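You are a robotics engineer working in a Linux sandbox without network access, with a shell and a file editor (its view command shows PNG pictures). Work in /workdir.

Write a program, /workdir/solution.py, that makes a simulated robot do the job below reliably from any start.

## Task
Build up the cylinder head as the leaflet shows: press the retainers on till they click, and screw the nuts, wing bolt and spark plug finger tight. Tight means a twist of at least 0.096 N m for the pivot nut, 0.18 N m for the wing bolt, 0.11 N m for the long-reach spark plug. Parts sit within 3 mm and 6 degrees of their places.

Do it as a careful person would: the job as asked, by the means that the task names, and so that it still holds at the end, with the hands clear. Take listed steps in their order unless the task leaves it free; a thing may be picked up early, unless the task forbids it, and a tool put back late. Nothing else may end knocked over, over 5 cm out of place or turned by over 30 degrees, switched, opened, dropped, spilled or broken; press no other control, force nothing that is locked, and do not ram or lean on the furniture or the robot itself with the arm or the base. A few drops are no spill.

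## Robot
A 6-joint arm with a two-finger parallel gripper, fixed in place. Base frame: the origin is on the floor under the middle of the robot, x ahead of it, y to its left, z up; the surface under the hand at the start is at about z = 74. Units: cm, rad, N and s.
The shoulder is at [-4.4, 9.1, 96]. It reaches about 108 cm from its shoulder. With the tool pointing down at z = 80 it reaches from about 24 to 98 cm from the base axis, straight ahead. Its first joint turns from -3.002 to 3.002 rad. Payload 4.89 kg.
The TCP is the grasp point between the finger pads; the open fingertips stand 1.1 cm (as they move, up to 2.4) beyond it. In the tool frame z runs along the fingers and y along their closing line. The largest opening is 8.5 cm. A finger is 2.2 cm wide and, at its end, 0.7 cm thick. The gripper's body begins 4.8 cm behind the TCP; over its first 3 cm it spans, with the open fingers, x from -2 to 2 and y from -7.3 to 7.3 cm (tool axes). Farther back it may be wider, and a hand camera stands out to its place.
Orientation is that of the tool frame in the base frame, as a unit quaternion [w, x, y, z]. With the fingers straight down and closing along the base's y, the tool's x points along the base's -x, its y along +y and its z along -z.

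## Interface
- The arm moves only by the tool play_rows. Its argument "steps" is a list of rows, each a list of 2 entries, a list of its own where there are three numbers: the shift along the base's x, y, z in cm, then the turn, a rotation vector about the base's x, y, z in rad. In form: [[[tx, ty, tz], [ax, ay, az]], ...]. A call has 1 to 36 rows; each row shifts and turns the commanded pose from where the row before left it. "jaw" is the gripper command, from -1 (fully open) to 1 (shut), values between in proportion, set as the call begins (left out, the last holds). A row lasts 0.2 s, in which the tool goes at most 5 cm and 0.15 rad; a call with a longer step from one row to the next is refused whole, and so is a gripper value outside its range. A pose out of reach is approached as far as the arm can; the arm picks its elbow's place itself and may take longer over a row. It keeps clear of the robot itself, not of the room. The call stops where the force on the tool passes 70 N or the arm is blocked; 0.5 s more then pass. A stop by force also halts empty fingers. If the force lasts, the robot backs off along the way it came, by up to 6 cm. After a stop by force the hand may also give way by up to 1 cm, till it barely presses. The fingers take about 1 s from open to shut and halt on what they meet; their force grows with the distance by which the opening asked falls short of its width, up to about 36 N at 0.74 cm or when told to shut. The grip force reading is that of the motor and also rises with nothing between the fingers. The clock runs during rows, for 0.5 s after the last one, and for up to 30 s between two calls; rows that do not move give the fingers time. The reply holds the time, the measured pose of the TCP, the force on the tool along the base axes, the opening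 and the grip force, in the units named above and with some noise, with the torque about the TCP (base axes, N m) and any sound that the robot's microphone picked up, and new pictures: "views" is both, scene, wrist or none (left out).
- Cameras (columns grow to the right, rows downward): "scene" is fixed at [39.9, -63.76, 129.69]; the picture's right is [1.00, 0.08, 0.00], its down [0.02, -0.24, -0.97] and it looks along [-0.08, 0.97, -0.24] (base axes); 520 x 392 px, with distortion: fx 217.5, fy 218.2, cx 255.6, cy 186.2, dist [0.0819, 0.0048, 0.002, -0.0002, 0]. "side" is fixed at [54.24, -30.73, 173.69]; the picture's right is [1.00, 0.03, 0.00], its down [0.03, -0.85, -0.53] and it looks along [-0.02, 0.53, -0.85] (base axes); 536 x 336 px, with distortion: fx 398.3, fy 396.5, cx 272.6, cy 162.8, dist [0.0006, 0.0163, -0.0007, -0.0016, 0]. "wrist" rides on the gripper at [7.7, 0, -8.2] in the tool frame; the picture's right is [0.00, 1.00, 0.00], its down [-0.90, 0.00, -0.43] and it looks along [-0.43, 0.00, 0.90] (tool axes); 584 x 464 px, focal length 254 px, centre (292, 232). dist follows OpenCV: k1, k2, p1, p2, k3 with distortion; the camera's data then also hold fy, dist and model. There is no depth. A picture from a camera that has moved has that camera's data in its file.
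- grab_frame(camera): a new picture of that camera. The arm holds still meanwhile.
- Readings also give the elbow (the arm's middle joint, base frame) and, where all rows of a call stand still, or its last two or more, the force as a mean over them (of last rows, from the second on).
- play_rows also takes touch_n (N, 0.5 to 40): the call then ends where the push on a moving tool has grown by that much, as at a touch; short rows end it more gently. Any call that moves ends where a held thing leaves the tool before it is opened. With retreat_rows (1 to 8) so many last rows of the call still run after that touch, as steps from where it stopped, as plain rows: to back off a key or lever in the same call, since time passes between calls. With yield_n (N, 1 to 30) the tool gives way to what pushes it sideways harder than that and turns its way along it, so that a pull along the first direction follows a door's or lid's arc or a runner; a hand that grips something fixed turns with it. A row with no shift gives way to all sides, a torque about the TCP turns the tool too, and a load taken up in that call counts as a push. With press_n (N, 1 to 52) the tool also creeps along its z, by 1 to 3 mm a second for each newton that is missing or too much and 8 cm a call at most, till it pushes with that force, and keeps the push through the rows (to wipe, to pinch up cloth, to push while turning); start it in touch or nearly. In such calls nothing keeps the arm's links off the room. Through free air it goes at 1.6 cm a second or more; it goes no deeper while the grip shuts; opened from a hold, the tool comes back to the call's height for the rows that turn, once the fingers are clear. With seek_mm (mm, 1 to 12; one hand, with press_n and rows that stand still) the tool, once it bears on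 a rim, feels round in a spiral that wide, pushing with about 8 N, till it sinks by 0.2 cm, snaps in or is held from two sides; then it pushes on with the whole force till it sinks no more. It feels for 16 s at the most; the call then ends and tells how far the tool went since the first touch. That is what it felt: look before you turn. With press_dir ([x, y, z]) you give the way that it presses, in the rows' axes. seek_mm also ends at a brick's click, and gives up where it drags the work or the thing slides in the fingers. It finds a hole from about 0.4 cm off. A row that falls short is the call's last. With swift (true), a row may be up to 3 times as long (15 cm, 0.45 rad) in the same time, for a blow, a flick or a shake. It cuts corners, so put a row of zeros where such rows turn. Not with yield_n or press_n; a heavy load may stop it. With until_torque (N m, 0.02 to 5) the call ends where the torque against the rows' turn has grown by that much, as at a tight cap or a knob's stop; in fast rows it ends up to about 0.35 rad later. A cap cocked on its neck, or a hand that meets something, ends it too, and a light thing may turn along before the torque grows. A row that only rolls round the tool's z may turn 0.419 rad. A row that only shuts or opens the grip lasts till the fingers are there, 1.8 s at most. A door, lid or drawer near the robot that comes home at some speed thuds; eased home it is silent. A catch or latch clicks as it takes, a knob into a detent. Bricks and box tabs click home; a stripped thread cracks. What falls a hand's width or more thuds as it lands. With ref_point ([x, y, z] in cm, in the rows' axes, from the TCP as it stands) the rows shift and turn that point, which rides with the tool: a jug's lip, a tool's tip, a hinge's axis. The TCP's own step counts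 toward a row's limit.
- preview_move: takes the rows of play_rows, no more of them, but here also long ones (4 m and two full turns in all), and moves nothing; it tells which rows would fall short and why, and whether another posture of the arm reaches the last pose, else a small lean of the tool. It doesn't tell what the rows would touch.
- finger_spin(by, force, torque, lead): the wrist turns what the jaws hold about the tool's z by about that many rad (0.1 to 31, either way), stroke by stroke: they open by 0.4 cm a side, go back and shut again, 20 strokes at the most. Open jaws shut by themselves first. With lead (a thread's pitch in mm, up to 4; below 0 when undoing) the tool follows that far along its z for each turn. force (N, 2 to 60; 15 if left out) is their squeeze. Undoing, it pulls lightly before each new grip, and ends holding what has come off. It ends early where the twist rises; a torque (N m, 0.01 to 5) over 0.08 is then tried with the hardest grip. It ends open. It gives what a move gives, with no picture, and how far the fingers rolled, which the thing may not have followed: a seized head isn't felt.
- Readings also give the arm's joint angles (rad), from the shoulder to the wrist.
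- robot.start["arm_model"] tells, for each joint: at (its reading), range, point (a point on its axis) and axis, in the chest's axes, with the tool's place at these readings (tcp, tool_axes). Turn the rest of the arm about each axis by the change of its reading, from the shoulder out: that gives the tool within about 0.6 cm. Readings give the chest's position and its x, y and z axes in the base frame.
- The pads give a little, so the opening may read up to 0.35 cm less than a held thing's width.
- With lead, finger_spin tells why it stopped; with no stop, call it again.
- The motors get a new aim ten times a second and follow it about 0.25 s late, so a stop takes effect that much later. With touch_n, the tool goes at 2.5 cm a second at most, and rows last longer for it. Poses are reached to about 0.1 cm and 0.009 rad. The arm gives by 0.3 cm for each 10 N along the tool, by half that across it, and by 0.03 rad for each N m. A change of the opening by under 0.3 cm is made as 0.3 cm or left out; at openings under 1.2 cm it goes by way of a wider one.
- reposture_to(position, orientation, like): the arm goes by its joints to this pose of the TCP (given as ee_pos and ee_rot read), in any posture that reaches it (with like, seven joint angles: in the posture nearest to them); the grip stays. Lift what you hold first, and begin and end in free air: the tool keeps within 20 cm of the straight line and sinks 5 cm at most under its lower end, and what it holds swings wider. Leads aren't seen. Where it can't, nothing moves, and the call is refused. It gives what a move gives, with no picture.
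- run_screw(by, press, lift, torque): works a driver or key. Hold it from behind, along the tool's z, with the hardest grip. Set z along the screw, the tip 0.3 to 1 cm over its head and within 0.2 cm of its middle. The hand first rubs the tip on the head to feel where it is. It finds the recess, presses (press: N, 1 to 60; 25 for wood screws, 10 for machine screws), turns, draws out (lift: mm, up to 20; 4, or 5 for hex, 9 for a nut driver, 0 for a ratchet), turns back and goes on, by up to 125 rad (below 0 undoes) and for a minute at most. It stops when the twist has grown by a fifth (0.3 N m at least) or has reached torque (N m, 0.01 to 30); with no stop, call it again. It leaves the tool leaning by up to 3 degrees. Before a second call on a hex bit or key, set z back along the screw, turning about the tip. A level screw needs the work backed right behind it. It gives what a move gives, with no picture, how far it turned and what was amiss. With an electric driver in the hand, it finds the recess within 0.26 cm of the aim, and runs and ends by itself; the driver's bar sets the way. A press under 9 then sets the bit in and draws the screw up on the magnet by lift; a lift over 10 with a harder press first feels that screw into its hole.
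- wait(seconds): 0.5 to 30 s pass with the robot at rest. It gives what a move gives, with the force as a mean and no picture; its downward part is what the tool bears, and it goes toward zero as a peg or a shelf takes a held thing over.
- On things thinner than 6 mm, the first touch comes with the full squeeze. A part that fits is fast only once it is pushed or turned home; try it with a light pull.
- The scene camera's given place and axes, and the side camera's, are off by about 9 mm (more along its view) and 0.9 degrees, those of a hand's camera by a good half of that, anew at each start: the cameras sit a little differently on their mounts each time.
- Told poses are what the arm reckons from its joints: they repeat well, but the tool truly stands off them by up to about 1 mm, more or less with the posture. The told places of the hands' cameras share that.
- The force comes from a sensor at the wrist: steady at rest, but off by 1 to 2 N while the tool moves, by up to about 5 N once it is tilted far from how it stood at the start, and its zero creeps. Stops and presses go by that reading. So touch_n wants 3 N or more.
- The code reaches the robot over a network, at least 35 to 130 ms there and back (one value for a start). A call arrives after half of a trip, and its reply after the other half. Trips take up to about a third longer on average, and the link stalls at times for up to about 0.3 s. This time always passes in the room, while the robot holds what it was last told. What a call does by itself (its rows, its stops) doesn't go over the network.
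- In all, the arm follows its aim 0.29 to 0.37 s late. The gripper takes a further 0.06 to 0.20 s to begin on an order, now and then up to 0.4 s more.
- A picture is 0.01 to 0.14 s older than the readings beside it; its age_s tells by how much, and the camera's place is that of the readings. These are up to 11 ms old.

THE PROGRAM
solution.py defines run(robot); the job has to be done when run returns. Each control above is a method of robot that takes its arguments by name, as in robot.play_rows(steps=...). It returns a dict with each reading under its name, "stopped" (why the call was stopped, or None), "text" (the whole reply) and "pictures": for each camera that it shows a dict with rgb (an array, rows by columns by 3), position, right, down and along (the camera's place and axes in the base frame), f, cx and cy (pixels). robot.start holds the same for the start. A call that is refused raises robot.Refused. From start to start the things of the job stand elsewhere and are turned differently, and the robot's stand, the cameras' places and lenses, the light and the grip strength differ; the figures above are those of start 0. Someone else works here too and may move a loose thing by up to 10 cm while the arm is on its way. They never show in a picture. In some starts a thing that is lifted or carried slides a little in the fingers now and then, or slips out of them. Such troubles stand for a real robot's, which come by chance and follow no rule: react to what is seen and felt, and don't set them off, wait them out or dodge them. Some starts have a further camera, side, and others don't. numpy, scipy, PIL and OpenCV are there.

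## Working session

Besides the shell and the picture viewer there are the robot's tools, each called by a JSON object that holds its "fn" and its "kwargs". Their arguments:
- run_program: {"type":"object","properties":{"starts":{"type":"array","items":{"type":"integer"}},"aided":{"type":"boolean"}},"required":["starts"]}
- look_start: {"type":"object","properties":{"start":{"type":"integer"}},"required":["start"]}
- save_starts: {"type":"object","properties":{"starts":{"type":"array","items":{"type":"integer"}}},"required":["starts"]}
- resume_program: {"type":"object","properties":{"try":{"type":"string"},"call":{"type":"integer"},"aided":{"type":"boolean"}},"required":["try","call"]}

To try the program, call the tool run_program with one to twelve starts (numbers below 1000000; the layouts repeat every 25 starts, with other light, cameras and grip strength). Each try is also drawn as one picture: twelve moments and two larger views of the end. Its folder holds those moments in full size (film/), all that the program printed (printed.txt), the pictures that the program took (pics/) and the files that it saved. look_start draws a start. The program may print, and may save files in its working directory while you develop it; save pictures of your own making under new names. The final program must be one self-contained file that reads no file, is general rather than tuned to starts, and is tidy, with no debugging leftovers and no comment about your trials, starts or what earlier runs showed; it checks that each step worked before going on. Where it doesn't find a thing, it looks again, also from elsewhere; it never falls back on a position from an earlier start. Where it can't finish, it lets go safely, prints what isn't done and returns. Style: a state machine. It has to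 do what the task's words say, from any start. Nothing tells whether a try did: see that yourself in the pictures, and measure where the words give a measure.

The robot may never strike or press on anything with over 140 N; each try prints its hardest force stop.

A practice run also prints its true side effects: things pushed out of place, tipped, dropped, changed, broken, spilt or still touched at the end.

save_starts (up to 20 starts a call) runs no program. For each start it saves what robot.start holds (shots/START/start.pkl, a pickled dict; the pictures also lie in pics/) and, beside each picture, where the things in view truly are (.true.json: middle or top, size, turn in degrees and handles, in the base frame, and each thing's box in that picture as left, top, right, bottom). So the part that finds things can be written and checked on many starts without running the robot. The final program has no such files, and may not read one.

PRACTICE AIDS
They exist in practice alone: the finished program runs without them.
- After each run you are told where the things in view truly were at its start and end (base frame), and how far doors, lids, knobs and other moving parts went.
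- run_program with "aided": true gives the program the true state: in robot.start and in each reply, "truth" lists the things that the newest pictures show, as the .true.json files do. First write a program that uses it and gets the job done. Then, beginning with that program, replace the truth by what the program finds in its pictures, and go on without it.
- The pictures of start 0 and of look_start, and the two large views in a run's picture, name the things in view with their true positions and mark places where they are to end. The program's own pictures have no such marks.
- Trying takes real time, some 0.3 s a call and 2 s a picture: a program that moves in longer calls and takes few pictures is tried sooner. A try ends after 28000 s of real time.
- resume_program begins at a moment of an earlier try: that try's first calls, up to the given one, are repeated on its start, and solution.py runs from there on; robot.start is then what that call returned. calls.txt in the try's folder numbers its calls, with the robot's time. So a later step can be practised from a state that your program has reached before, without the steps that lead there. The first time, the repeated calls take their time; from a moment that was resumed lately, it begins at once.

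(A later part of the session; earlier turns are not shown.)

{"fn": "run_program", "kwargs": {"starts": [1226,1227,1233,1234,1236,1239,1240,1243,1246,1247,1249], "aided": true}}

```text
start 1226: the program ran to its end; ended at 919 s after 261 calls; force stops 0; side effects: none; picture: runs/060_start1226/film.png
truly, at the start (base frame, cm): green valve spring middle [59.6, -33.1, 75.2], turned -158.0 degrees; push rod middle [79.0, -42.0, 79.2], turned -90.0 degrees; rocker arm middle [64.6, -39.4, 74.7], turned 96.0 degrees; green valve spring middle [60.5, -45.9, 75.2], turned 30.0 degrees; push rod middle [79.0, -46.5, 79.2], turned -90.0 degrees; rocker arm middle [86.0, -55.3, 74.7], turned 4.0 degrees; cork cover gasket middle [64.0, 1.0, 75.5], turned -90.0 degrees; red rocker cover middle [81.6, 6.3, 78.0], turned 118.0 degrees; spring retainer middle [50.5, -29.9, 74.5], turned -67.0 degrees; pivot nut middle [62.0, -57.6, 74.6], turned 73.0 degrees; spring retainer middle [87.3, -45.1, 74.5], turned 55.0 degrees; pivot nut middle [71.6, -38.6, 74.6], turned 125.0 degrees; wing bolt middle [79.8, -23.0, 74.7], turned -6.0 degrees; long-reach spark plug middle [78.6, -62.1, 75.0], turned -106.0 degrees
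truly, at the end (base frame, cm): green valve spring middle [59.6, -33.1, 75.2], turned -158.0 degrees; push rod middle [79.0, -42.0, 79.2], turned -90.0 degrees; rocker arm middle [64.6, -39.4, 74.7], turned 96.0 degrees; green valve spring middle [60.5, -45.9, 75.2], turned 30.0 degrees; push rod middle [79.0, -46.5, 79.2], turned -90.0 degrees; rocker arm middle [86.0, -55.3, 74.7], turned 4.0 degrees; cork cover gasket middle [71.0, -20.1, 84.1], turned -90.0 degrees; red rocker cover middle [71.1, -20.1, 88.3], turned 90.0 degrees; spring retainer middle [50.5, -29.9, 74.5], turned -67.0 degrees; pivot nut middle [62.0, -57.6, 74.6], turned 73.0 degrees; spring retainer middle [87.3, -45.1, 74.5], turned 55.0 degrees; pivot nut middle [71.6, -38.6, 74.6], turned 125.0 degrees; wing bolt middle [78.8, -51.6, 78.9], turned 102.0 degrees; long-reach spark plug middle [78.6, -62.1, 75.0], turned -106.0 degrees
Setback: the fingers did not close on the wing bolt.
Setback: the fingers did not close on the wing bolt.
Setback: the fingers did not close on the wing bolt.
Setback: the fingers did not close on the wing bolt.
Setback: the wing bolt cannot be taken where it is.
Setback: the wing bolt cannot be taken where it is.
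Setback: the wing bolt cannot be taken where it is.
Setback: the wing bolt cannot be taken where it is.
Setback: the wing bolt cannot be taken where it is.
Setback: the wing bolt cannot be taken where it is.
Setback: the wing bolt cannot be taken where it is.
Setback: the wing bolt cannot be taken where it is.
Setback: the wing bolt cannot be taken where it is.
Setback: the wing bolt cannot be taken where it is.
Setback: the wing bolt cannot be taken where it is.
Not done, as the wing bolt cannot be taken where it is: wing bolt
left 1 calls 261 cpu 293 rss 342 | bolt/rack 12 calls | #181 fetch(bolt): fingers did not close on wing bolt | #192 fetch(bolt): fingers did not close on wing bolt | #203 fetch(bolt): fingers did not close on wing bolt | #214 fetch(bolt): fingers did not close on wing bolt | #218 fetch(bolt): wing bolt cannot be taken where it is | #222 fetch(bolt): wing bolt cannot be taken where it is | #226 fetch(bolt): wing bolt cannot be taken where it is | #230

start 1227: the program ran to its end; ended at 712 s after 267 calls; force stops 0; side effects: none; picture: runs/060_start1227/film.png
truly, at the start (base frame, cm): green valve spring middle [79.4, -42.8, 75.2], turned 48.0 degrees; push rod middle [69.0, -27.0, 79.2], turned -90.0 degrees; rocker arm middle [45.3, -17.0, 74.7], turned 118.0 degrees; green valve spring middle [73.1, -4.9, 75.2], turned -130.0 degrees; push rod middle [69.0, -31.5, 79.2], turned -90.0 degrees; rocker arm middle [61.2, -24.1, 74.7], turned 93.0 degrees; cork cover gasket middle [54.0, 16.0, 75.5], turned -90.0 degrees; red rocker cover middle [76.7, 23.7, 78.0], turned 103.0 degrees; spring retainer middle [53.5, -22.0, 74.5], turned 133.0 degrees; pivot nut middle [51.0, -31.7, 74.6], turned -88.0 degrees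; spring retainer middle [58.0, -38.1, 74.5], turned -149.0 degrees; pivot nut middle [36.8, -19.2, 74.6], turned 73.0 degrees; wing bolt middle [58.0, -59.2, 74.7], turned -139.0 degrees; long-reach spark plug middle [46.1, -45.9, 75.0], turned -77.0 degrees
truly, at the end (base frame, cm): green valve spring middle [79.4, -42.8, 75.2], turned 48.0 degrees; push rod middle [69.0, -27.0, 79.2], turned -90.0 degrees; rocker arm middle [45.3, -17.0, 74.7], turned 118.0 degrees; green valve spring middle [73.1, -4.9, 75.2], turned -130.0 degrees; push rod middle [69.0, -31.5, 79.2], turned -90.0 degrees; rocker arm middle [61.2, -24.1, 74.7], turned 93.0 degrees; cork cover gasket middle [61.1, -4.9, 84.1], turned 90.0 degrees; red rocker cover middle [61.0, -5.0, 88.3], turned 90.0 degrees; spring retainer middle [53.5, -22.0, 74.5], turned 133.0 degrees; pivot nut middle [51.0, -31.7, 74.6], turned -88.0 degrees; spring retainer middle [58.0, -38.1, 74.5], turned -149.0 degrees; pivot nut middle [36.8, -19.2, 74.6], turned 73.0 degrees; wing bolt middle [61.0, -5.0, 89.6], turned -24.0 degrees; long-reach spark plug middle [46.1, -45.9, 75.0], turned -77.0 degrees; cylinder head leaflet middle [88.5, -10.0, 87.3], turned -85.0 degrees
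The wing bolt is tight at 0.34 N m.
The cylinder head is built up.
left 0 calls 267 cpu 68 rss 290 |

start 1233: the program ran to its end; ended at 1047 s after 233 calls; force stops 0; side effects: none; picture: runs/060_start1233/film.png
truly, at the start (base frame, cm): green valve spring middle [41.3, -13.7, 75.2], turned -154.0 degrees; push rod middle [69.0, -32.0, 79.2], turned -90.0 degrees; rocker arm middle [74.5, -54.5, 74.7], turned -31.0 degrees; green valve spring middle [74.9, -47.5, 75.2], turned -18.0 degrees; push rod middle [69.0, -36.5, 79.2], turned -90.0 degrees; rocker arm middle [45.1, -5.9, 74.7], turned 10.0 degrees; cork cover gasket middle [54.0, 11.0, 75.5], turned -90.0 degrees; red rocker cover middle [70.9, 16.1, 78.0], turned 129.0 degrees; spring retainer middle [58.5, -30.9, 74.5], turned -117.0 degrees; pivot nut middle [52.1, -32.4, 74.6], turned -86.0 degrees; spring retainer middle [77.1, -32.1, 74.5], turned -47.0 degrees; pivot nut middle [48.3, -34.2, 74.6], turned 153.0 degrees; wing bolt middle [74.6, -8.6, 74.7], turned 33.0 degrees; long-reach spark plug middle [59.9, -48.4, 75.0], turned 23.0 degrees
truly, at the end (base frame, cm): green valve spring middle [41.3, -13.7, 75.2], turned -154.0 degrees; push rod middle [69.0, -32.0, 79.2], turned -90.0 degrees; rocker arm middle [74.5, -54.5, 74.7], turned -31.0 degrees; green valve spring middle [74.9, -47.5, 75.2], turned -18.0 degrees; push rod middle [69.0, -36.5, 79.2], turned -90.0 degrees; rocker arm middle [45.1, -5.9, 74.7], turned 10.0 degrees; cork cover gasket middle [60.9, -10.0, 84.1], turned 90.0 degrees; red rocker cover middle [61.0, -10.0, 88.3], turned 90.0 degrees; spring retainer middle [58.5, -30.9, 74.5], turned -117.0 degrees; pivot nut middle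 [52.1, -32.4, 74.6], turned -86.0 degrees; spring retainer middle [77.1, -32.1, 74.5], turned -47.0 degrees; pivot nut middle [48.3, -34.2, 74.6], turned 153.0 degrees; wing bolt middle [69.1, -41.3, 78.9], turned 78.0 degrees; long-reach spark plug middle [59.9, -48.4, 75.0], turned 23.0 degrees; cylinder head leaflet middle [90.9, -12.0, 87.3], turned -90.0 degrees
Setback: the fingers did not close on the wing bolt.
Setback: the fingers did not close on the wing bolt.
Setback: the fingers did not close on the wing bolt.
Setback: the fingers did not close on the wing bolt.
Setback: the wing bolt cannot be taken where it is.
Setback: the wing bolt cannot be taken where it is.
Setback: the wing bolt cannot be taken where it is.
Setback: the wing bolt cannot be taken where it is.
Setback: the wing bolt cannot be taken where it is.
Setback: the wing bolt cannot be taken where it is.
Setback: the wing bolt cannot be taken where it is.
Setback: the wing bolt cannot be taken where it is.
Setback: the wing bolt cannot be taken where it is.
Setback: the wing bolt cannot be taken where it is.
Setback: the wing bolt cannot be taken where it is.
Setback: the wing bolt cannot be taken where it is.
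Not done, as the wing bolt cannot be taken where it is: wing bolt
left 1 calls 233 cpu 1092 rss 290 | #149 fetch(bolt): fingers did not close on wing bolt | #160 fetch(bolt): fingers did not close on wing bolt | #171 fetch(bolt): fingers did not close on wing bolt | #182 fetch(bolt): fingers did not close on wing bolt | #186 fetch(bolt): wing bolt cannot be taken where it is | #190 fetch(bolt): wing bolt cannot be taken where it is | #194 fetch(bolt): wing bolt cannot be taken where it is | #198 fetch(bolt): wing bol

start 1234: the program ran to its end; ended at 1110 s after 278 calls; force stops 0; side effects: none; picture: runs/060_start1234/film.png
truly, at the start (base frame, cm): green valve spring middle [72.2, 8.2, 75.2], turned -72.0 degrees; push rod middle [69.0, -22.0, 79.2], turned -90.0 degrees; rocker arm middle [46.2, 3.1, 74.7], turned -170.0 degrees; green valve spring middle [64.6, 11.9, 75.2], turned -109.0 degrees; push rod middle [69.0, -26.5, 79.2], turned -90.0 degrees; rocker arm middle [73.8, -10.9, 74.7], turned 82.0 degrees; cork cover gasket middle [54.0, 21.0, 75.5], turned -90.0 degrees; red rocker cover middle [71.3, 24.5, 78.0], turned 70.0 degrees; spring retainer middle [66.2, -47.9, 74.5], turned 147.0 degrees; pivot nut middle [56.5, -36.9, 74.6], turned -108.0 degrees; spring retainer middle [74.7, -17.0, 74.5], turned 22.0 degrees; pivot nut middle [49.2, -25.2, 74.6], turned 28.0 degrees; wing bolt middle [58.2, -27.7, 74.7], turned -3.0 degrees; long-reach spark plug middle [62.3, -30.5, 75.3], turned 87.0 degrees
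truly, at the end (base frame, cm): green valve spring middle [72.2, 8.2, 75.2], turned -72.0 degrees; push rod middle [69.0, -22.0, 79.2], turned -90.0 degrees; rocker arm middle [46.2, 3.1, 74.7], turned -170.0 degrees; green valve spring middle [64.6, 11.9, 75.2], turned -109.0 degrees; push rod middle [69.0, -26.5, 79.2], turned -90.0 degrees; rocker arm middle [73.8, -10.9, 74.7], turned 82.0 degrees; cork cover gasket middle [61.1, 0.0, 84.1], turned 90.0 degrees; red rocker cover middle [61.0, 0.1, 88.3], turned 90.0 degrees; spring retainer middle [66.2, -47.9, 74.5], turned 147.0 degrees; pivot nut middle [56.5, -36.9, 74.6], turned -108.0 degrees; spring retainer middle [74.7, -17.0, 74.5], turned 22.0 degrees; pivot nut middle [49.2, -25.2, 74.6], turned 28.0 degrees; wing bolt middle [69.1, -31.6, 78.9], turned 58.0 degrees; long-reach spark plug middle [62.9, -30.4, 75.0], turned 85.0 degrees
Setback: the wing bolt is caught.
Setback: the wing bolt is caught.
Setback: the wing bolt is caught.
Setback: the wing bolt is caught.
Setback: the wing bolt cannot be taken where it is.
Setback: the wing bolt cannot be taken where it is.
Setback: the wing bolt cannot be taken where it is.
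Setback: the wing bolt cannot be taken where it is.
Setback: the wing bolt cannot be taken where it is.
Setback: the wing bolt cannot be taken where it is.
Setback: the wing bolt cannot be taken where it is.
Setback: the wing bolt cannot be taken where it is.
Setback: the wing bolt cannot be taken where it is.
Setback: the wing bolt cannot be taken where it is.
Not done, as the wing bolt cannot be taken where it is: wing bolt
left 1 calls 278 cpu 430 rss 323 | #196 fetch(bolt): wing bolt is caught | #209 fetch(bolt): wing bolt is caught | #222 fetch(bolt): wing bolt is caught | #235 fetch(bolt): wing bolt is caught | #239 fetch(bolt): wing bolt cannot be taken where it is | #243 fetch(bolt): wing bolt cannot be taken where it is | #247 fetch(bolt): wing bolt cannot be taken where it is | #251 fetch(bolt): wing bolt cannot be taken where it is | #255 fetch(bolt): wing bolt

start 1236: the program ran to its end; ended at 729 s after 334 calls; force stops 0; side effects: none; picture: runs/060_start1236/film.png
truly, at the start (base frame, cm): green valve spring middle [57.1, -38.2, 75.2], turned -125.0 degrees; push rod middle [69.0, -32.0, 79.2], turned -90.0 degrees; rocker arm middle [81.7, -49.0, 74.7], turned -121.0 degrees; green valve spring middle [35.6, -43.3, 75.2], turned 38.0 degrees; push rod middle [69.0, -36.5, 79.2], turned -90.0 degrees; rocker arm middle [75.3, -17.4, 74.7], turned -60.0 degrees; cork cover gasket middle [54.0, 11.0, 75.5], turned -90.0 degrees; red rocker cover middle [70.0, 5.5, 78.0], turned 60.0 degrees; spring retainer middle [83.2, -37.3, 74.5], turned -128.0 degrees; pivot nut middle [55.1, -27.5, 74.6], turned 1.0 degrees; spring retainer middle [74.4, -30.4, 74.5], turned 41.0 degrees; pivot nut middle [68.0, -24.9, 74.6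], turned -72.0 degrees; wing bolt middle [60.6, -59.7, 74.7], turned 151.0 degrees; long-reach spark plug middle [43.8, -27.2, 75.0], turned 24.0 degrees
truly, at the end (base frame, cm): green valve spring middle [57.1, -38.2, 75.2], turned -125.0 degrees; push rod middle [69.0, -32.0, 79.2], turned -90.0 degrees; rocker arm middle [81.7, -49.0, 74.7], turned -121.0 degrees; green valve spring middle [35.6, -43.3, 75.2], turned 38.0 degrees; push rod middle [69.0, -36.5, 79.2], turned -90.0 degrees; rocker arm middle [75.3, -17.4, 74.7], turned -60.0 degrees; cork cover gasket middle [60.9, -10.0, 84.1], turned 90.0 degrees; red rocker cover middle [61.0, -10.0, 88.3], turned 90.0 degrees; spring retainer middle [83.2, -37.3, 74.5], turned -128.0 degrees; pivot nut middle [55.1, -27.5, 74.6], turned 1.0 degrees; spring retainer middle [74.4, -30.4, 74.5], turned 41.0 degrees; pivot nut middle [68.0, -24.9, 74.6], turned -72.0 degrees; wing bolt middle [61.0, -10.0, 89.6], turned 10.0 degrees; long-reach spark plug middle [43.8, -27.2, 75.0], turned 24.0 degrees; cylinder head leaflet middle [90.9, -12.0, 87.3], turned -90.0 degrees
Setback: the rocker cover did not go into its place.
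The wing bolt is tight at 0.35 N m.
The cylinder head is built up.
left 0 calls 334 cpu 60 rss 294 | cover/seat 50 calls | #162 put(cover): rocker cover did not go into its place

start 1239: the program ran to its end; ended at 1074 s after 252 calls; force stops 0; side effects: none; picture: runs/060_start1239/film.png
truly, at the start (base frame, cm): green valve spring middle [56.4, 27.7, 75.2], turned -66.0 degrees; push rod middle [64.3, 40.3, 79.2], turned -45.0 degrees; rocker arm middle [32.3, 34.7, 74.7], turned -133.0 degrees; green valve spring middle [34.5, 26.5, 75.2], turned 62.0 degrees; push rod middle [67.5, 37.1, 79.2], turned -45.0 degrees; rocker arm middle [79.7, 14.5, 74.7], turned 8.0 degrees; cork cover gasket middle [23.7, 60.2, 75.5], turned -37.0 degrees; red rocker cover middle [30.0, 83.0, 78.0], turned 67.0 degrees; spring retainer middle [65.6, 25.2, 74.5], turned -14.0 degrees; pivot nut middle [59.0, 54.8, 74.6], turned -76.0 degrees; spring retainer middle [44.6, 28.5, 74.5], turned 81.0 degrees; pivot nut middle [75.9, 38.2, 74.6], turned 6.0 degrees; wing bolt middle [47.1, 69.8, 74.7], turned 14.0 degrees; long-reach spark plug middle [78.1, 11.4, 75.0], turned 11.0 degrees
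truly, at the end (base frame, cm): green valve spring middle [56.4, 27.7, 75.2], turned -66.0 degrees; push rod middle [64.3, 40.3, 79.2], turned -45.0 degrees; rocker arm middle [32.3, 34.7, 74.7], turned -133.0 degrees; green valve spring middle [34.5, 26.5, 75.2], turned 62.0 degrees; push rod middle [67.5, 37.1, 79.2], turned -45.0 degrees; rocker arm middle [79.7, 14.5, 74.7], turned 8.0 degrees; cork cover gasket middle [43.2, 50.1, 84.1], turned 135.0 degrees; red rocker cover middle [43.2, 50.2, 88.3], turned -45.0 degrees; spring retainer middle [65.6, 25.2, 74.5], turned -14.0 degrees; pivot nut middle [59.0, 54.8, 74.6], turned -76.0 degrees; spring retainer middle [44.6, 28.5, 74.5], turned 81.0 degrees; pivot nut middle [75.9, 38.2, 74.6], turned 6.0 degrees; wing bolt middle [71.3, 33.6, 78.8], turned 89.0 degrees; long-reach spark plug middle [78.1, 11.4, 75.0], turned 11.0 degrees
Setback: the fingers did not close on the wing bolt.
Setback: the fingers did not close on the wing bolt.
Setback: the fingers did not close on the wing bolt.
Setback: the fingers did not close on the wing bolt.
Setback: the wing bolt cannot be taken where it is.
Setback: the wing bolt cannot be taken where it is.
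Setback: the wing bolt cannot be taken where it is.
Setback: the wing bolt cannot be taken where it is.
Setback: the wing bolt cannot be taken where it is.
Setback: the wing bolt cannot be taken where it is.
Setback: the wing bolt cannot be taken where it is.
Setback: the wing bolt cannot be taken where it is.
Setback: the wing bolt cannot be taken where it is.
Setback: the wing bolt cannot be taken where it is.
Setback: the wing bolt cannot be taken where it is.
Not done, as the wing bolt cannot be taken where it is: wing bolt
left 1 calls 252 cpu 626 rss 302 | #172 fetch(bolt): fingers did not close on wing bolt | #183 fetch(bolt): fingers did not close on wing bolt | #194 fetch(bolt): fingers did not close on wing bolt | #205 fetch(bolt): fingers did not close on wing bolt | #209 fetch(bolt): wing bolt cannot be taken where it is | #213 fetch(bolt): wing bolt cannot be taken where it is | #217 fetch(bolt): wing bolt cannot be taken where it is | #221 fetch(bolt): wing bol

start 1240: the program ran to its end; ended at 644 s after 273 calls; force stops 0; side effects: none; picture: runs/060_start1240/film.png
truly, at the start (base frame, cm): green valve spring middle [73.6, -3.2, 75.2], turned 50.0 degrees; push rod middle [69.0, -32.0, 79.2], turned -90.0 degrees; rocker arm middle [50.9, -16.8, 74.7], turned -139.0 degrees; green valve spring middle [42.4, -7.0, 75.2], turned -125.0 degrees; push rod middle [69.0, -36.5, 79.2], turned -90.0 degrees; rocker arm middle [55.1, -43.5, 74.7], turned -43.0 degrees; cork cover gasket middle [54.0, 11.0, 75.5], turned -90.0 degrees; red rocker cover middle [70.4, 9.5, 78.0], turned -146.0 degrees; spring retainer middle [73.4, -11.3, 74.5], turned 62.0 degrees; pivot nut middle [62.9, -50.6, 74.6], turned -153.0 degrees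; spring retainer middle [77.0, -48.4, 74.5], turned -159.0 degrees; pivot nut middle [63.3, -25.6, 74.6], turned -125.0 degrees; wing bolt middle [49.4, -52.4, 74.7], turned 52.0 degrees; long-reach spark plug middle [41.7, -42.1, 75.0], turned 52.0 degrees
truly, at the end (base frame, cm): green valve spring middle [73.6, -3.2, 75.2], turned 50.0 degrees; push rod middle [69.0, -32.0, 79.2], turned -90.0 degrees; rocker arm middle [50.9, -16.8, 74.7], turned -139.0 degrees; green valve spring middle [42.4, -7.0, 75.2], turned -125.0 degrees; push rod middle [69.0, -36.5, 79.2], turned -90.0 degrees; rocker arm middle [55.1, -43.5, 74.7], turned -43.0 degrees; cork cover gasket middle [61.1, -9.9, 84.1], turned 90.0 degrees; red rocker cover middle [61.0, -10.0, 88.3], turned 90.0 degrees; spring retainer middle [73.4, -11.3, 74.5], turned 62.0 degrees; pivot nut middle [62.9, -50.6, 74.6], turned -153.0 degrees; spring retainer middle [77.0, -48.4, 74.5], turned -159.0 degrees; pivot nut middle [63.3, -25.6, 74.6], turned -125.0 degrees; wing bolt middle [61.0, -10.0, 89.6], turned -16.0 degrees; long-reach spark plug middle [41.7, -42.1, 75.0], turned 52.0 degrees; cylinder head leaflet middle [90.9, -12.0, 87.3], turned -90.0 degrees
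The wing bolt is tight at 0.39 N m.
The cylinder head is built up.
left 0 calls 273 cpu 57 rss 299 |

start 1243: the program ran to its end; ended at 833 s after 299 calls; force stops 0; side effects: none; picture: runs/060_start1243/film.png
truly, at the start (base frame, cm): green valve spring middle [45.0, 40.2, 75.2], turned 149.0 degrees; push rod middle [75.0, 36.8, 79.2], turned -45.0 degrees; rocker arm middle [67.4, 54.0, 74.7], turned 9.0 degrees; green valve spring middle [41.7, 24.2, 75.2], turned 7.0 degrees; push rod middle [78.1, 33.6, 79.2], turned -45.0 degrees; rocker arm middle [76.9, 23.1, 74.7], turned 158.0 degrees; cork cover gasket middle [34.2, 57.0, 75.5], turned -46.0 degrees; red rocker cover middle [44.8, 68.0, 78.0], turned 132.0 degrees; spring retainer middle [94.2, 24.8, 74.5], turned 9.0 degrees; pivot nut middle [63.2, 29.7, 74.6], turned 49.0 degrees; spring retainer middle [43.7, 17.9, 74.5], turned -29.0 degrees; pivot nut middle [62.4, 21.6, 74.6], turned -125.0 degrees; wing bolt middle [80.8, 37.7, 74.7], turned -163.0 degrees; long-reach spark plug middle [73.1, 4.0, 75.0], turned 28.0 degrees
truly, at the end (base frame, cm): green valve spring middle [45.0, 40.2, 75.2], turned 149.0 degrees; push rod middle [75.0, 36.8, 79.2], turned -45.0 degrees; rocker arm middle [67.4, 54.0, 74.7], turned 9.0 degrees; green valve spring middle [41.7, 24.2, 75.2], turned 7.0 degrees; push rod middle [78.1, 33.6, 79.2], turned -45.0 degrees; rocker arm middle [76.9, 23.1, 74.7], turned 158.0 degrees; cork cover gasket middle [53.7, 46.6, 84.1], turned 135.0 degrees; red rocker cover middle [53.7, 46.6, 88.3], turned 135.0 degrees; spring retainer middle [94.2, 24.8, 74.5], turned 9.0 degrees; pivot nut middle [63.2, 29.7, 74.6], turned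 49.0 degrees; spring retainer middle [43.7, 17.9, 74.5], turned -29.0 degrees; pivot nut middle [62.4, 21.6, 74.6], turned -125.0 degrees; wing bolt middle [53.7, 46.7, 89.6], turned 16.0 degrees; long-reach spark plug middle [73.1, 4.0, 75.0], turned 28.0 degrees; cylinder head leaflet middle [72.8, 69.0, 87.3], turned -44.0 degrees
Setback: the wing bolt is caught.
Setback: the wing bolt is caught.
Setback: the wing bolt is caught.
The wing bolt is tight at 0.36 N m.
The cylinder head is built up.
left 0 calls 299 cpu 123 rss 288 | #151 fetch(bolt): wing bolt is caught | #164 fetch(bolt): wing bolt is caught | #177 fetch(bolt): wing bolt is caught

start 1246: the program ran to its end; ended at 790 s after 313 calls; force stops 0; side effects: none; picture: runs/060_start1246/film.png
truly, at the start (base frame, cm): green valve spring middle [71.0, 23.2, 75.2], turned -28.0 degrees; push rod middle [71.4, 33.2, 79.2], turned -45.0 degrees; rocker arm middle [61.8, 30.0, 74.7], turned -122.0 degrees; green valve spring middle [62.8, 10.7, 75.2], turned 59.0 degrees; push rod middle [74.6, 30.1, 79.2], turned -45.0 degrees; rocker arm middle [75.2, 13.7, 74.7], turned 72.0 degrees; cork cover gasket middle [31.4, 52.8, 75.5], turned -44.0 degrees; red rocker cover middle [47.0, 70.9, 78.0], turned -169.0 degrees; spring retainer middle [68.1, 36.1, 74.5], turned -105.0 degrees; pivot nut middle [94.0, 28.7, 74.6], turned -90.0 degrees; spring retainer middle [69.0, 4.7, 74.5], turned -174.0 degrees; pivot nut middle [56.7, 24.2, 74.6], turned -105.0 degrees; wing bolt middle [47.7, 18.0, 74.7], turned -74.0 degrees; long-reach spark plug middle [54.3, 27.3, 75.0], turned 89.0 degrees
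truly, at the end (base frame, cm): green valve spring middle [71.0, 23.2, 75.2], turned -28.0 degrees; push rod middle [71.4, 33.2, 79.2], turned -45.0 degrees; rocker arm middle [61.8, 30.0, 74.7], turned -122.0 degrees; green valve spring middle [62.8, 10.7, 75.2], turned 59.0 degrees; push rod middle [74.6, 30.1, 79.2], turned -45.0 degrees; rocker arm middle [75.2, 13.7, 74.7], turned 72.0 degrees; cork cover gasket middle [50.3, 43.2, 84.1], turned 135.0 degrees; red rocker cover middle [50.2, 43.2, 88.3], turned 135.0 degrees; spring retainer middle [68.1, 36.1, 74.5], turned -105.0 degrees; pivot nut middle [94.0, 28.7, 74.6], turned -90.0 degrees; spring retainer middle [69.0, 4.7, 74.5], turned -174.0 degrees; pivot nut middle [56.7, 24.2, 74.6], turned -105.0 degrees; wing bolt middle [50.2, 43.1, 89.6], turned -139.0 degrees; long-reach spark plug middle [54.3, 27.3, 75.0], turned 89.0 degrees; cylinder head leaflet middle [73.1, 51.4, 87.3], turned -46.0 degrees
The wing bolt is tight at 0.34 N m.
The cylinder head is built up.
left 0 calls 313 cpu 70 rss 290 | bolt/seat 25 calls

start 1247: the program ran to its end; ended at 1329 s after 447 calls; force stops 1, the hardest at 70 N; side effects: none; picture: runs/060_start1247/film.png
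truly, at the start (base frame, cm): green valve spring middle [73.8, 41.9, 75.2], turned 8.0 degrees; push rod middle [67.9, 36.8, 79.2], turned -45.0 degrees; rocker arm middle [36.3, 32.2, 74.7], turned -75.0 degrees; green valve spring middle [58.7, 30.6, 75.2], turned -138.0 degrees; push rod middle [71.1, 33.6, 79.2], turned -45.0 degrees; rocker arm middle [43.8, 18.7, 74.7], turned -92.0 degrees; cork cover gasket middle [26.4, 56.6, 75.5], turned -38.0 degrees; red rocker cover middle [41.0, 67.4, 78.0], turned 61.0 degrees; spring retainer middle [60.8, 13.6, 74.5], turned 66.0 degrees; pivot nut middle [59.5, 36.3, 74.6], turned -53.0 degrees; spring retainer middle [67.2, 20.4, 74.5], turned -122.0 degrees; pivot nut middle [63.5, 45.0, 74.6], turned 125.0 degrees; wing bolt middle [48.8, 30.8, 74.7], turned -151.0 degrees; long-reach spark plug middle [53.2, 11.3, 75.0], turned -122.0 degrees
truly, at the end (base frame, cm): green valve spring middle [73.8, 41.9, 75.2], turned 8.0 degrees; push rod middle [67.9, 36.8, 79.2], turned -45.0 degrees; rocker arm middle [36.3, 32.2, 74.7], turned -75.0 degrees; green valve spring middle [58.7, 30.6, 75.2], turned -138.0 degrees; push rod middle [71.1, 33.6, 79.2], turned -45.0 degrees; rocker arm middle [43.8, 18.7, 74.7], turned -92.0 degrees; cork cover gasket middle [46.7, 46.7, 84.1], turned 135.0 degrees; red rocker cover middle [46.7, 46.8, 88.3], turned -45.0 degrees; spring retainer middle [60.8, 13.6, 74.5], turned 66.0 degrees; pivot nut middle [59.5, 36.3, 74.6], turned -53.0 degrees; spring retainer middle [67.2, 20.4, 74.5], turned -122.0 degrees; pivot nut middle [63.5, 45.0, 74.6], turned 125.0 degrees; wing bolt middle [74.6, 30.2, 78.9], turned 84.0 degrees; long-reach spark plug middle [53.2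, 11.3, 75.0], turned -122.0 degrees; cylinder head leaflet middle [69.2, 66.4, 87.3], turned -45.0 degrees
Setback: the wing bolt is caught.
Setback: the wing bolt is caught.
Setback: the wing bolt is caught.
Setback: the wing bolt did not go into its place.
Setback: the wing bolt did not go into its place.
Setback: the wing bolt did not go into its place.
Setback: the wing bolt is not as it seemed.
Setback: the wing bolt cannot be taken where it is.
Setback: the wing bolt cannot be taken where it is.
Setback: the wing bolt cannot be taken where it is.
Setback: the wing bolt cannot be taken where it is.
Setback: the wing bolt cannot be taken where it is.
Setback: the wing bolt cannot be taken where it is.
Setback: the wing bolt cannot be taken where it is.
Not done, as the wing bolt cannot be taken where it is: wing bolt
left 1 calls 447 cpu 398 rss 338 | bolt/rack 40 calls | #211 fetch(bolt): wing bolt is caught | #224 fetch(bolt): wing bolt is caught | #237 fetch(bolt): wing bolt is caught | bolt/seat 44 calls | #294 put(bolt): wing bolt did not go into its place | bolt/seat 53 calls | #349 put(bolt): wing bolt did not go into its place | bolt/rack 53 calls | #404 put(bolt): wing bolt did not go into its place | #416 fetch(bolt): wing bolt is not as it seemed | #420

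start 1249: the program ran to its end; ended at 1095 s after 426 calls; force stops 0; side effects: none; picture: runs/060_start1249/film.png
truly, at the start (base frame, cm): green valve spring middle [72.4, 21.8, 75.2], turned 36.0 degrees; push rod middle [71.4, 40.3, 79.2], turned -45.0 degrees; rocker arm middle [67.3, 53.3, 74.7], turned 40.0 degrees; green valve spring middle [41.7, 40.6, 75.2], turned 124.0 degrees; push rod middle [74.6, 37.1, 79.2], turned -45.0 degrees; rocker arm middle [69.7, 11.2, 74.7], turned 143.0 degrees; cork cover gasket middle [30.0, 60.7, 75.5], turned -45.0 degrees; red rocker cover middle [42.8, 71.6, 78.0], turned 166.0 degrees; spring retainer middle [82.3, 41.5, 74.5], turned 141.0 degrees; pivot nut middle [88.1, 17.7, 74.6], turned -60.0 degrees; spring retainer middle [47.0, 11.9, 74.5], turned -176.0 degrees; pivot nut middle [44.0, 34.7, 74.6], turned -89.0 degrees; wing bolt middle [91.9, 44.4, 74.7], turned 38.0 degrees; long-reach spark plug middle [58.2, 34.2, 75.0], turned -85.0 degrees
truly, at the end (base frame, cm): green valve spring middle [72.4, 21.8, 75.2], turned 36.0 degrees; push rod middle [71.4, 40.3, 79.2], turned -45.0 degrees; rocker arm middle [67.3, 53.3, 74.7], turned 40.0 degrees; green valve spring middle [41.7, 40.6, 75.2], turned 124.0 degrees; push rod middle [74.6, 37.1, 79.2], turned -45.0 degrees; rocker arm middle [69.7, 11.2, 74.7], turned 143.0 degrees; cork cover gasket middle [50.2, 50.2, 84.1], turned 134.0 degrees; red rocker cover middle [50.2, 50.2, 88.3], turned 134.0 degrees; spring retainer middle [82.3, 41.5, 74.5], turned 141.0 degrees; pivot nut middle [88.1, 17.7, 74.6], turned -60.0 degrees; spring retainer middle [47.0, 11.9, 74.5], turned -176.0 degrees; pivot nut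 middle [44.0, 34.7, 74.6], turned -89.0 degrees; wing bolt middle [50.2, 50.2, 89.6], turned -145.0 degrees; long-reach spark plug middle [58.2, 34.2, 75.0], turned -85.0 degrees; cylinder head leaflet middle [72.7, 69.9, 87.3], turned -45.0 degrees
Setback: the part slipped out of the fingers.
Setback: the wing bolt is not where it was.
Setback: the part slipped out of the fingers.
Setback: the wing bolt is not where it was.
Setback: the fingers did not close on the wing bolt.
The wing bolt is tight at 0.40 N m.
The cylinder head is built up.
left 0 calls 426 cpu 118 rss 369 | #156 fetch(bolt): part slipped out of fingers | #158 search bolt | #234 fetch(bolt): part slipped out of fingers | #236 search bolt | #294 fetch(bolt): fingers did not close on wing bolt
```

```bash
cd /workdir; for r in $(ls -d runs/060_*); do awk -v r=$(basename $r) '/^PLAN bolt/{p=$4" h"$6" t"$8} /^HAND bolt/{h=$3" "$4" "$6" "$8" "$10" "$12} /^INS bolt/{print substr(r,10), p, h, $5,$6}' $r/log.txt; done | cut -c1-170; grep -B12 -m1 "NOTE fetch(bolt)" runs/060_start1226/log.txt | cut -c1-150;  grep -B9 -m1 "NOTE fetch(bolt)" runs/060_start1234/log.txt | cut -c1-150
```

```text
1226 table h3 t22 change(0.02,-0.03,0.88) rot(-0.01,0.11,0.17) (-0.04,0.01,0.02) 85/85 (-0.02,-0.03,0.91) 85/85 4 d(-0.00,-0.02,-0.54)
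1226 rack h2 t45 change(-0.03,-0.04,-0.02) rot(0.05,-0.01,-0.05) (0.02,0.02,0.09) 0/0 (-0.00,-0.01,0.07) 0/0 12 d(0.15,-0.05,-0.19)
1227 table h1 t0 change(0.00,-0.13,-0.01) rot(-0.39,-0.04,0.93) (-0.04,0.12,0.05) 85/85 (-0.04,0.07,0.04) 85/85 4 d(0.01,-0.09,-0.13)
1227 seat h1 t38 change(0.03,0.04,0.06) rot(-0.01,-0.12,0.13) (-0.04,-0.08,0.10) 0/0 (-0.00,-0.05,0.14) 0/0 5 d(-0.00,-0.01,-0.07)
1233 rack h2 t38 change(0.03,-0.02,0.05) rot(0.01,-0.01,-0.01) (-0.06,0.12,0.03) 0/0 (-0.03,0.10,0.08) 0/0 4 d(0.08,-0.00,-0.14)
1234 table h4 t0 change(0.02,-0.02,0.01) rot(0.01,0.02,-0.16) (0.01,0.01,0.10) 85/85 (0.03,0.00,0.12) 85/85 4 d(-0.05,0.02,0.06)
1234 table h2 t0 change(-0.00,0.05,0.01) rot(-0.01,0.05,-0.33) (-0.07,0.09,0.08) 85/85 (-0.07,0.11,0.08) 85/85 4 d(0.05,-0.01,-0.00)
1234 rack h2 t38 change(-0.03,-0.02,0.01) rot(0.02,-0.07,-0.03) (0.08,-0.06,0.04) 0/0 (0.05,-0.07,0.05) 0/0 4 d(0.01,0.01,-0.12)
1236 seat h1 t45 change(-0.02,0.03,0.03) rot(-0.17,-0.15,0.15) (-0.02,0.10,0.03) 0/1 (-0.02,0.10,0.05) 1/1 5 d(-0.14,-0.00,-0.11)
1239 table h1 t0 change(-0.01,0.18,-0.02) rot(-0.12,-0.03,-1.11) (0.04,-0.04,-0.01) 85/85 (0.02,0.04,-0.03) 85/85 4 d(-0.05,0.08,-0.13)
1239 rack h2 t38 change(-0.03,-0.00,0.00) rot(-0.01,-0.05,0.01) (0.07,0.05,0.05) 0/1 (0.04,0.05,0.05) 0/1 4 d(0.01,0.00,-0.13)
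1240 seat h1 t38 change(0.00,-0.14,0.02) rot(0.64,-0.08,-0.72) (0.06,0.03,0.11) 0/1 (0.07,-0.03,0.13) 1/1 5 d(0.11,-0.07,-0.10)
1243 rack h2 t38 change(0.02,0.01,0.02) rot(-0.01,-0.01,0.01) (0.00,0.00,-0.03) 0/0 (0.03,0.01,-0.01) 0/0 4 d(-0.03,0.01,0.11)
1243 seat h0 t0 change(-0.04,0.07,0.45) rot(-0.35,-0.11,-0.03) (0.08,-0.09,-0.43) 0/0 (0.05,-0.05,0.02) 0/0 5 d(0.01,-0.09,-0.07)
1246 table h1 t0 change(0.02,0.02,-0.00) rot(0.34,-0.03,-0.25) (0.03,-0.14,0.02) 85/85 (0.04,-0.13,0.02) 85/85 4 d(-0.02,-0.01,-0.17)
1246 rack h2 t38 change(0.05,-0.02,-0.36) rot(0.03,0.17,-0.03) (-0.01,0.17,-0.05) 0/0 (0.03,0.16,-0.40) 0/0 8 d(-0.11,-0.03,0.11)
1246 seat h0 t0 change(0.73,-0.07,0.18) rot(0.24,2.91,0.00) (-0.13,0.17,-0.56) 0/1 (0.35,0.13,-0.37) 3/1 25 d(-0.25,-0.09,0.29)
1247 table h4 t0 change(0.02,-0.04,0.01) rot(0.01,-0.08,-0.05) (0.06,0.02,-0.03) 85/85 (0.09,-0.01,-0.02) 85/85 4 d(0.01,0.01,0.06)
1247 rack h2 t45 change(-0.02,-0.03,0.00) rot(0.04,-0.03,-0.03) (0.06,0.03,0.01) 0/0 (0.04,0.01,0.01) 0/0 40 d(0.12,0.21,-0.15)
1247 seat h0 t0 change(0.02,-0.03,0.01) rot(0.00,0.09,-0.02) (0.21,-0.03,-0.52) 0/1 (0.22,-0.06,-0.51) 0/1 44 d(-0.20,-0.06,2.29)
1247 seat h0 t0 change(0.68,-0.02,0.16) rot(0.04,3.63,0.00) (0.24,0.03,-0.67) 0/1 (0.60,0.01,-0.52) 3/1 53 d(0.46,0.23,8.35)
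1247 seat h0 t0 change(-0.01,-0.03,-0.01) rot(0.11,0.04,0.03) (0.54,0.03,-0.46) 0/3 (0.52,0.01,-0.47) 0/3 53 d(0.46,0.06,4.30)
1247 seat h0 t0 change(0.00,0.00,-0.00) rot(0.00,0.01,0.02) (0.54,-0.01,-0.57) 0/3 (0.54,-0.01,-0.57) 0/3 4 d(-0.02,0.01,0.97)
1249 table h2 t12 change(0.05,-0.03,0.03) rot(0.01,0.01,-0.05) (-0.07,0.02,0.04) 85/85 (-0.03,0.00,0.07) 85/85 4 d(0.07,0.03,-0.14)
1249 rack h2 t45 change(-0.02,-0.02,0.01) rot(-0.01,-0.03,-0.00) (0.04,-0.03,0.02) 1/0 (0.02,-0.06,0.03) 0/0 4 d(0.01,0.04,-0.15)
1249 seat h0 t0 change(-0.02,-0.12,0.90) rot(0.47,-0.08,0.02) (-0.13,0.01,-0.65) 0/1 (-0.14,-0.07,0.26) 0/1 5 d(-0.14,-0.02,-0.31)
CONF bolt True like 0.53 moved(-0.04,0.04,-0.01) err (-0.09,-0.04,0.18) tilt 1/0
== fetch #174 bolt cpu 73 rss 342
PLAN bolt -> seat hold 0 tilt 0 open 2.7 cost 0.0 cpu 0.1
    #175 t530 n13 {'jaw': 0.3647058823529411} p(78.80,-51.52,89.55) w2.69 f(-0.70,-1.60,0.30) tq0.01 r0.60  
    #176 t530 n1 {'views': 'wrist'} p(78.80,-51.53,89.56) w2.69 f(-0.40,-1.45,0.34) tq0.00 r0.60  
CONF bolt True like 0.39 moved(0.05,-0.01,-0.10) err (-0.04,-0.05,0.08) tilt 0/0
PLAN bolt -> seat hold 0 tilt 0 open 2.7 cost 0.0 cpu 0.1
    #177 t533 n6 {'jaw': 0.3647058823529411} p(78.91,-51.47,89.42) w2.69 f(-0.60,-1.00,0.20) tq0.01 r0.60  
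    #178 t536 n10 {'touch_n': 4.0} p(78.85,-51.56,85.47) w2.69 f(-0.40,-1.30,0.10) tq0.02 r0.59  
    #179 t538 n7 {'touch_n': 4.0} p(78.82,-51.56,84.38) w2.69 f(-0.30,-1.40,0.40) tq0.04 r0.59  
    #180 t539 n1 {'jaw': 1.0} p(78.85,-51.56,84.55) w1.45 f(-0.34,-1.36,1.67) tq0.04 r0.59  
    #181 t540 n1  p(78.85,-51.56,84.55) w1.45 f(-0.37,-1.22,2.87) tq0.04 r0.59  
NOTE fetch(bolt): the fingers did not close on the wing bolt
CONF bolt True like 0.39 moved(0.06,-0.04,-0.09) err (-0.02,-0.14,0.06) tilt 3/4
PLAN bolt -> seat hold 0 tilt 0 open 2.7 cost 0.0 cpu 0.1
    #190 t597 n6 {'jaw': 0.3647058823529411} p(69.35,-31.85,89.40) w2.76 f(-0.30,0.00,0.30) tq0.00 r-1.68  
    #191 t599 n10 {'touch_n': 4.0} p(69.39,-31.86,85.39) w2.76 f(0.20,-0.20,1.20) tq0.00 r-1.67  
    #192 t602 n7 {'touch_n': 4.0} p(69.37,-31.84,84.42) w2.76 f(0.10,0.00,0.00) tq0.00 r-1.67  
    #193 t603 n1 {'jaw': 1.0} p(69.36,-31.86,84.72) w1.25 f(-0.24,0.13,3.46) tq0.01 r-1.68  
    #194 t604 n1  p(69.36,-31.86,84.72) w1.25 f(0.02,0.06,6.05) tq0.00 r-1.68  
    #195 t605 n8 {'touch_n': 15} p(69.32,-31.86,85.19) w0.39 f(-1.90,0.80,5.30) tq0.00 r-1.68 stopped in row 3: the force on the tool chang 
    #196 t606 n1 {'touch_n': 15} p(69.36,-31.90,85.18) w0.44 f(-3.60,1.30,13.40) tq-0.01 r-1.68  
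NOTE fetch(bolt): the wing bolt is caught
```

```bash
cd /workdir; grep -n "cover" runs/060_start1236/log.txt | grep -v STOCK | cut -c1-190 | head -30; awk '/^== put.*cover/{c++} c==1' runs/060_start1236/log.txt | sed -n 1,24p | cut -c1-140
```

```text
119:== choose #101 cover cpu 49 rss 294
120:== look #101 cover cpu 49 rss 294
123:CONF cover True like 0.95 moved(-0.00,0.06,0.03) err (0.12,0.02,-0.00) tilt 0/0
124:== fetch #103 cover cpu 49 rss 294
125:PLAN cover -> seat hold 1 tilt 0 open 6.2 cost 0.0 cpu 0.0
128:CONF cover True like 0.86 moved(-0.03,-0.02,0.01) err (0.09,-0.00,0.00) tilt 0/0
129:PLAN cover -> seat hold 1 tilt 0 open 6.2 cost 0.0 cpu 0.0
136:== put #111 cover cpu 50 rss 294
139:HAND cover change(0.00,-0.04,0.07) rot(0.12,-0.06,-0.00) prior-err (-0.15,0.03,-0.02) tilt 0/0 err (-0.14,0.00,0.05) tilt 0/0
189:INS cover seat calls 50 d(0.49,-0.01,1.82)
190:NOTE put(cover): the rocker cover did not go into its place
191:== recover #162 cover cpu 52 rss 294
193:== put #163 cover cpu 52 rss 294
196:HAND cover change(0.08,-0.01,0.50) rot(0.06,0.59,0.00) prior-err (-0.10,-0.06,-0.36) tilt 0/1 err (-0.06,-0.07,0.14) tilt 1/1
200:INS cover seat calls 4 d(-0.01,-0.00,-0.13)
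203:== check #170 cover cpu 54 rss 294
212:INSP cover like 0.84 off(0.01,-0.02,-0.09) rot(-0.12,0.07,-0.26) err (0.15,-0.05,-0.05) tilt 0/0 truth [61.0, -10.0, 88.3] y90 t0
384:END green valve spring [57.1, -38.2, 75.2] y-125 t0; push rod [69.0, -32.0, 79.2] y-90 t0; rocker arm [81.7, -49.0, 74.7] y-121 t0; green valve spring [35.6, -43.3, 75.2] y38 t0; push ro
== put #111 cover cpu 50 rss 294
    #112 t338 n23  p(61.17,-10.08,100.87) w4.60 f(0.60,-0.30,-2.20) tq0.02 r-0.42  
    #113 t338 n1 {'views': 'wrist'} p(61.18,-10.08,100.85) w4.60 f(0.38,-0.12,-2.01) tq0.02 r-0.42  
HAND cover change(0.00,-0.04,0.07) rot(0.12,-0.06,-0.00) prior-err (-0.15,0.03,-0.02) tilt 0/0 err (-0.14,0.00,0.05) tilt 0/0
    #114 t343 n16 {'touch_n': 4.0} p(61.10,-10.02,94.60) w4.60 f(0.10,-0.10,-1.70) tq0.02 r-0.42  
    #115 t344 n2 {'touch_n': 4.0} p(61.19,-10.05,94.26) w4.60 f(0.20,-0.20,-1.90) tq0.02 r-0.43  
    #116 t346 n13 {'touch_n': 9.0} p(61.21,-10.07,93.73) w4.60 f(-1.00,-0.10,1.20) tq0.01 r-0.43 stopped in row 10: the force on the tool ch
    #117 t348 n4  p(61.21,-10.07,94.58) w4.60 f(0.00,-0.10,-2.70) tq0.01 r-0.43  
    #118 t348 n1 {'touch_n': 4.0} p(61.04,-9.96,94.51) w4.60 f(0.60,-0.10,-1.40) tq0.03 r-0.42  
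    #119 t350 n3 {'touch_n': 4.0} p(61.02,-10.02,93.96) w4.60 f(1.20,-0.40,-2.40) tq0.06 r-0.42  
    #120 t352 n11 {'touch_n': 9.0} p(61.05,-10.10,93.74) w4.60 f(0.50,0.10,-0.20) tq0.06 r-0.42 stopped in row 7: the force on the tool chan
    #121 t353 n4  p(61.00,-10.03,94.63) w4.60 f(-0.10,-0.10,-2.70) tq-0.01 r-0.42  
    #122 t354 n1 {'touch_n': 4.0} p(61.34,-10.10,94.39) w4.60 f(-0.30,0.30,-2.00) tq0.01 r-0.42  
    #123 t355 n2 {'touch_n': 4.0} p(61.28,-9.97,94.10) w4.60 f(-1.30,-0.10,-1.20) tq0.06 r-0.42  
    #124 t357 n12 {'touch_n': 9.0} p(61.27,-9.99,93.73) w4.60 f(-0.80,-0.30,-0.10) tq0.08 r-0.42 stopped in row 7: the force on the tool cha
    #125 t358 n4  p(61.32,-10.03,94.65) w4.60 f(0.00,-0.20,-2.70) tq0.01 r-0.42  
    #126 t359 n1 {'touch_n': 4.0} p(61.17,-9.85,94.43) w4.60 f(0.70,-0.20,-2.10) tq0.00 r-0.42  
    #127 t361 n3 {'touch_n': 4.0} p(61.15,-9.94,94.02) w4.60 f(0.20,-0.50,-1.90) tq-0.01 r-0.43  
    #128 t363 n11 {'touch_n': 9.0} p(61.20,-9.93,93.74) w4.60 f(-0.70,-0.10,0.70) tq0.00 r-0.43 stopped in row 7: the force on the tool chan
    #129 t364 n4  p(61.17,-9.94,94.60) w4.60 f(-0.20,0.00,-2.30) tq0.00 r-0.43  
    #130 t365 n1 {'touch_n': 4.0} p(61.18,-10.13,94.39) w4.60 f(-0.40,-0.10,-1.90) tq0.01 r-0.42  
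    #131 t366 n2 {'touch_n': 4.0} p(61.19,-10.14,94.06) w4.60 f(-0.10,1.00,-1.40) tq0.05 r-0.42  
    #132 t368 n12 {'touch_n': 9.0} p(61.17,-10.12,93.72) w4.60 f(-0.30,1.00,1.10) tq0.02 r-0.42 stopped in row 9: the force on the tool chan
    #133 t370 n4  p(61.22,-10.16,94.62) w4.60 f(0.10,-0.30,-2.60) tq0.01 r-0.42  
```

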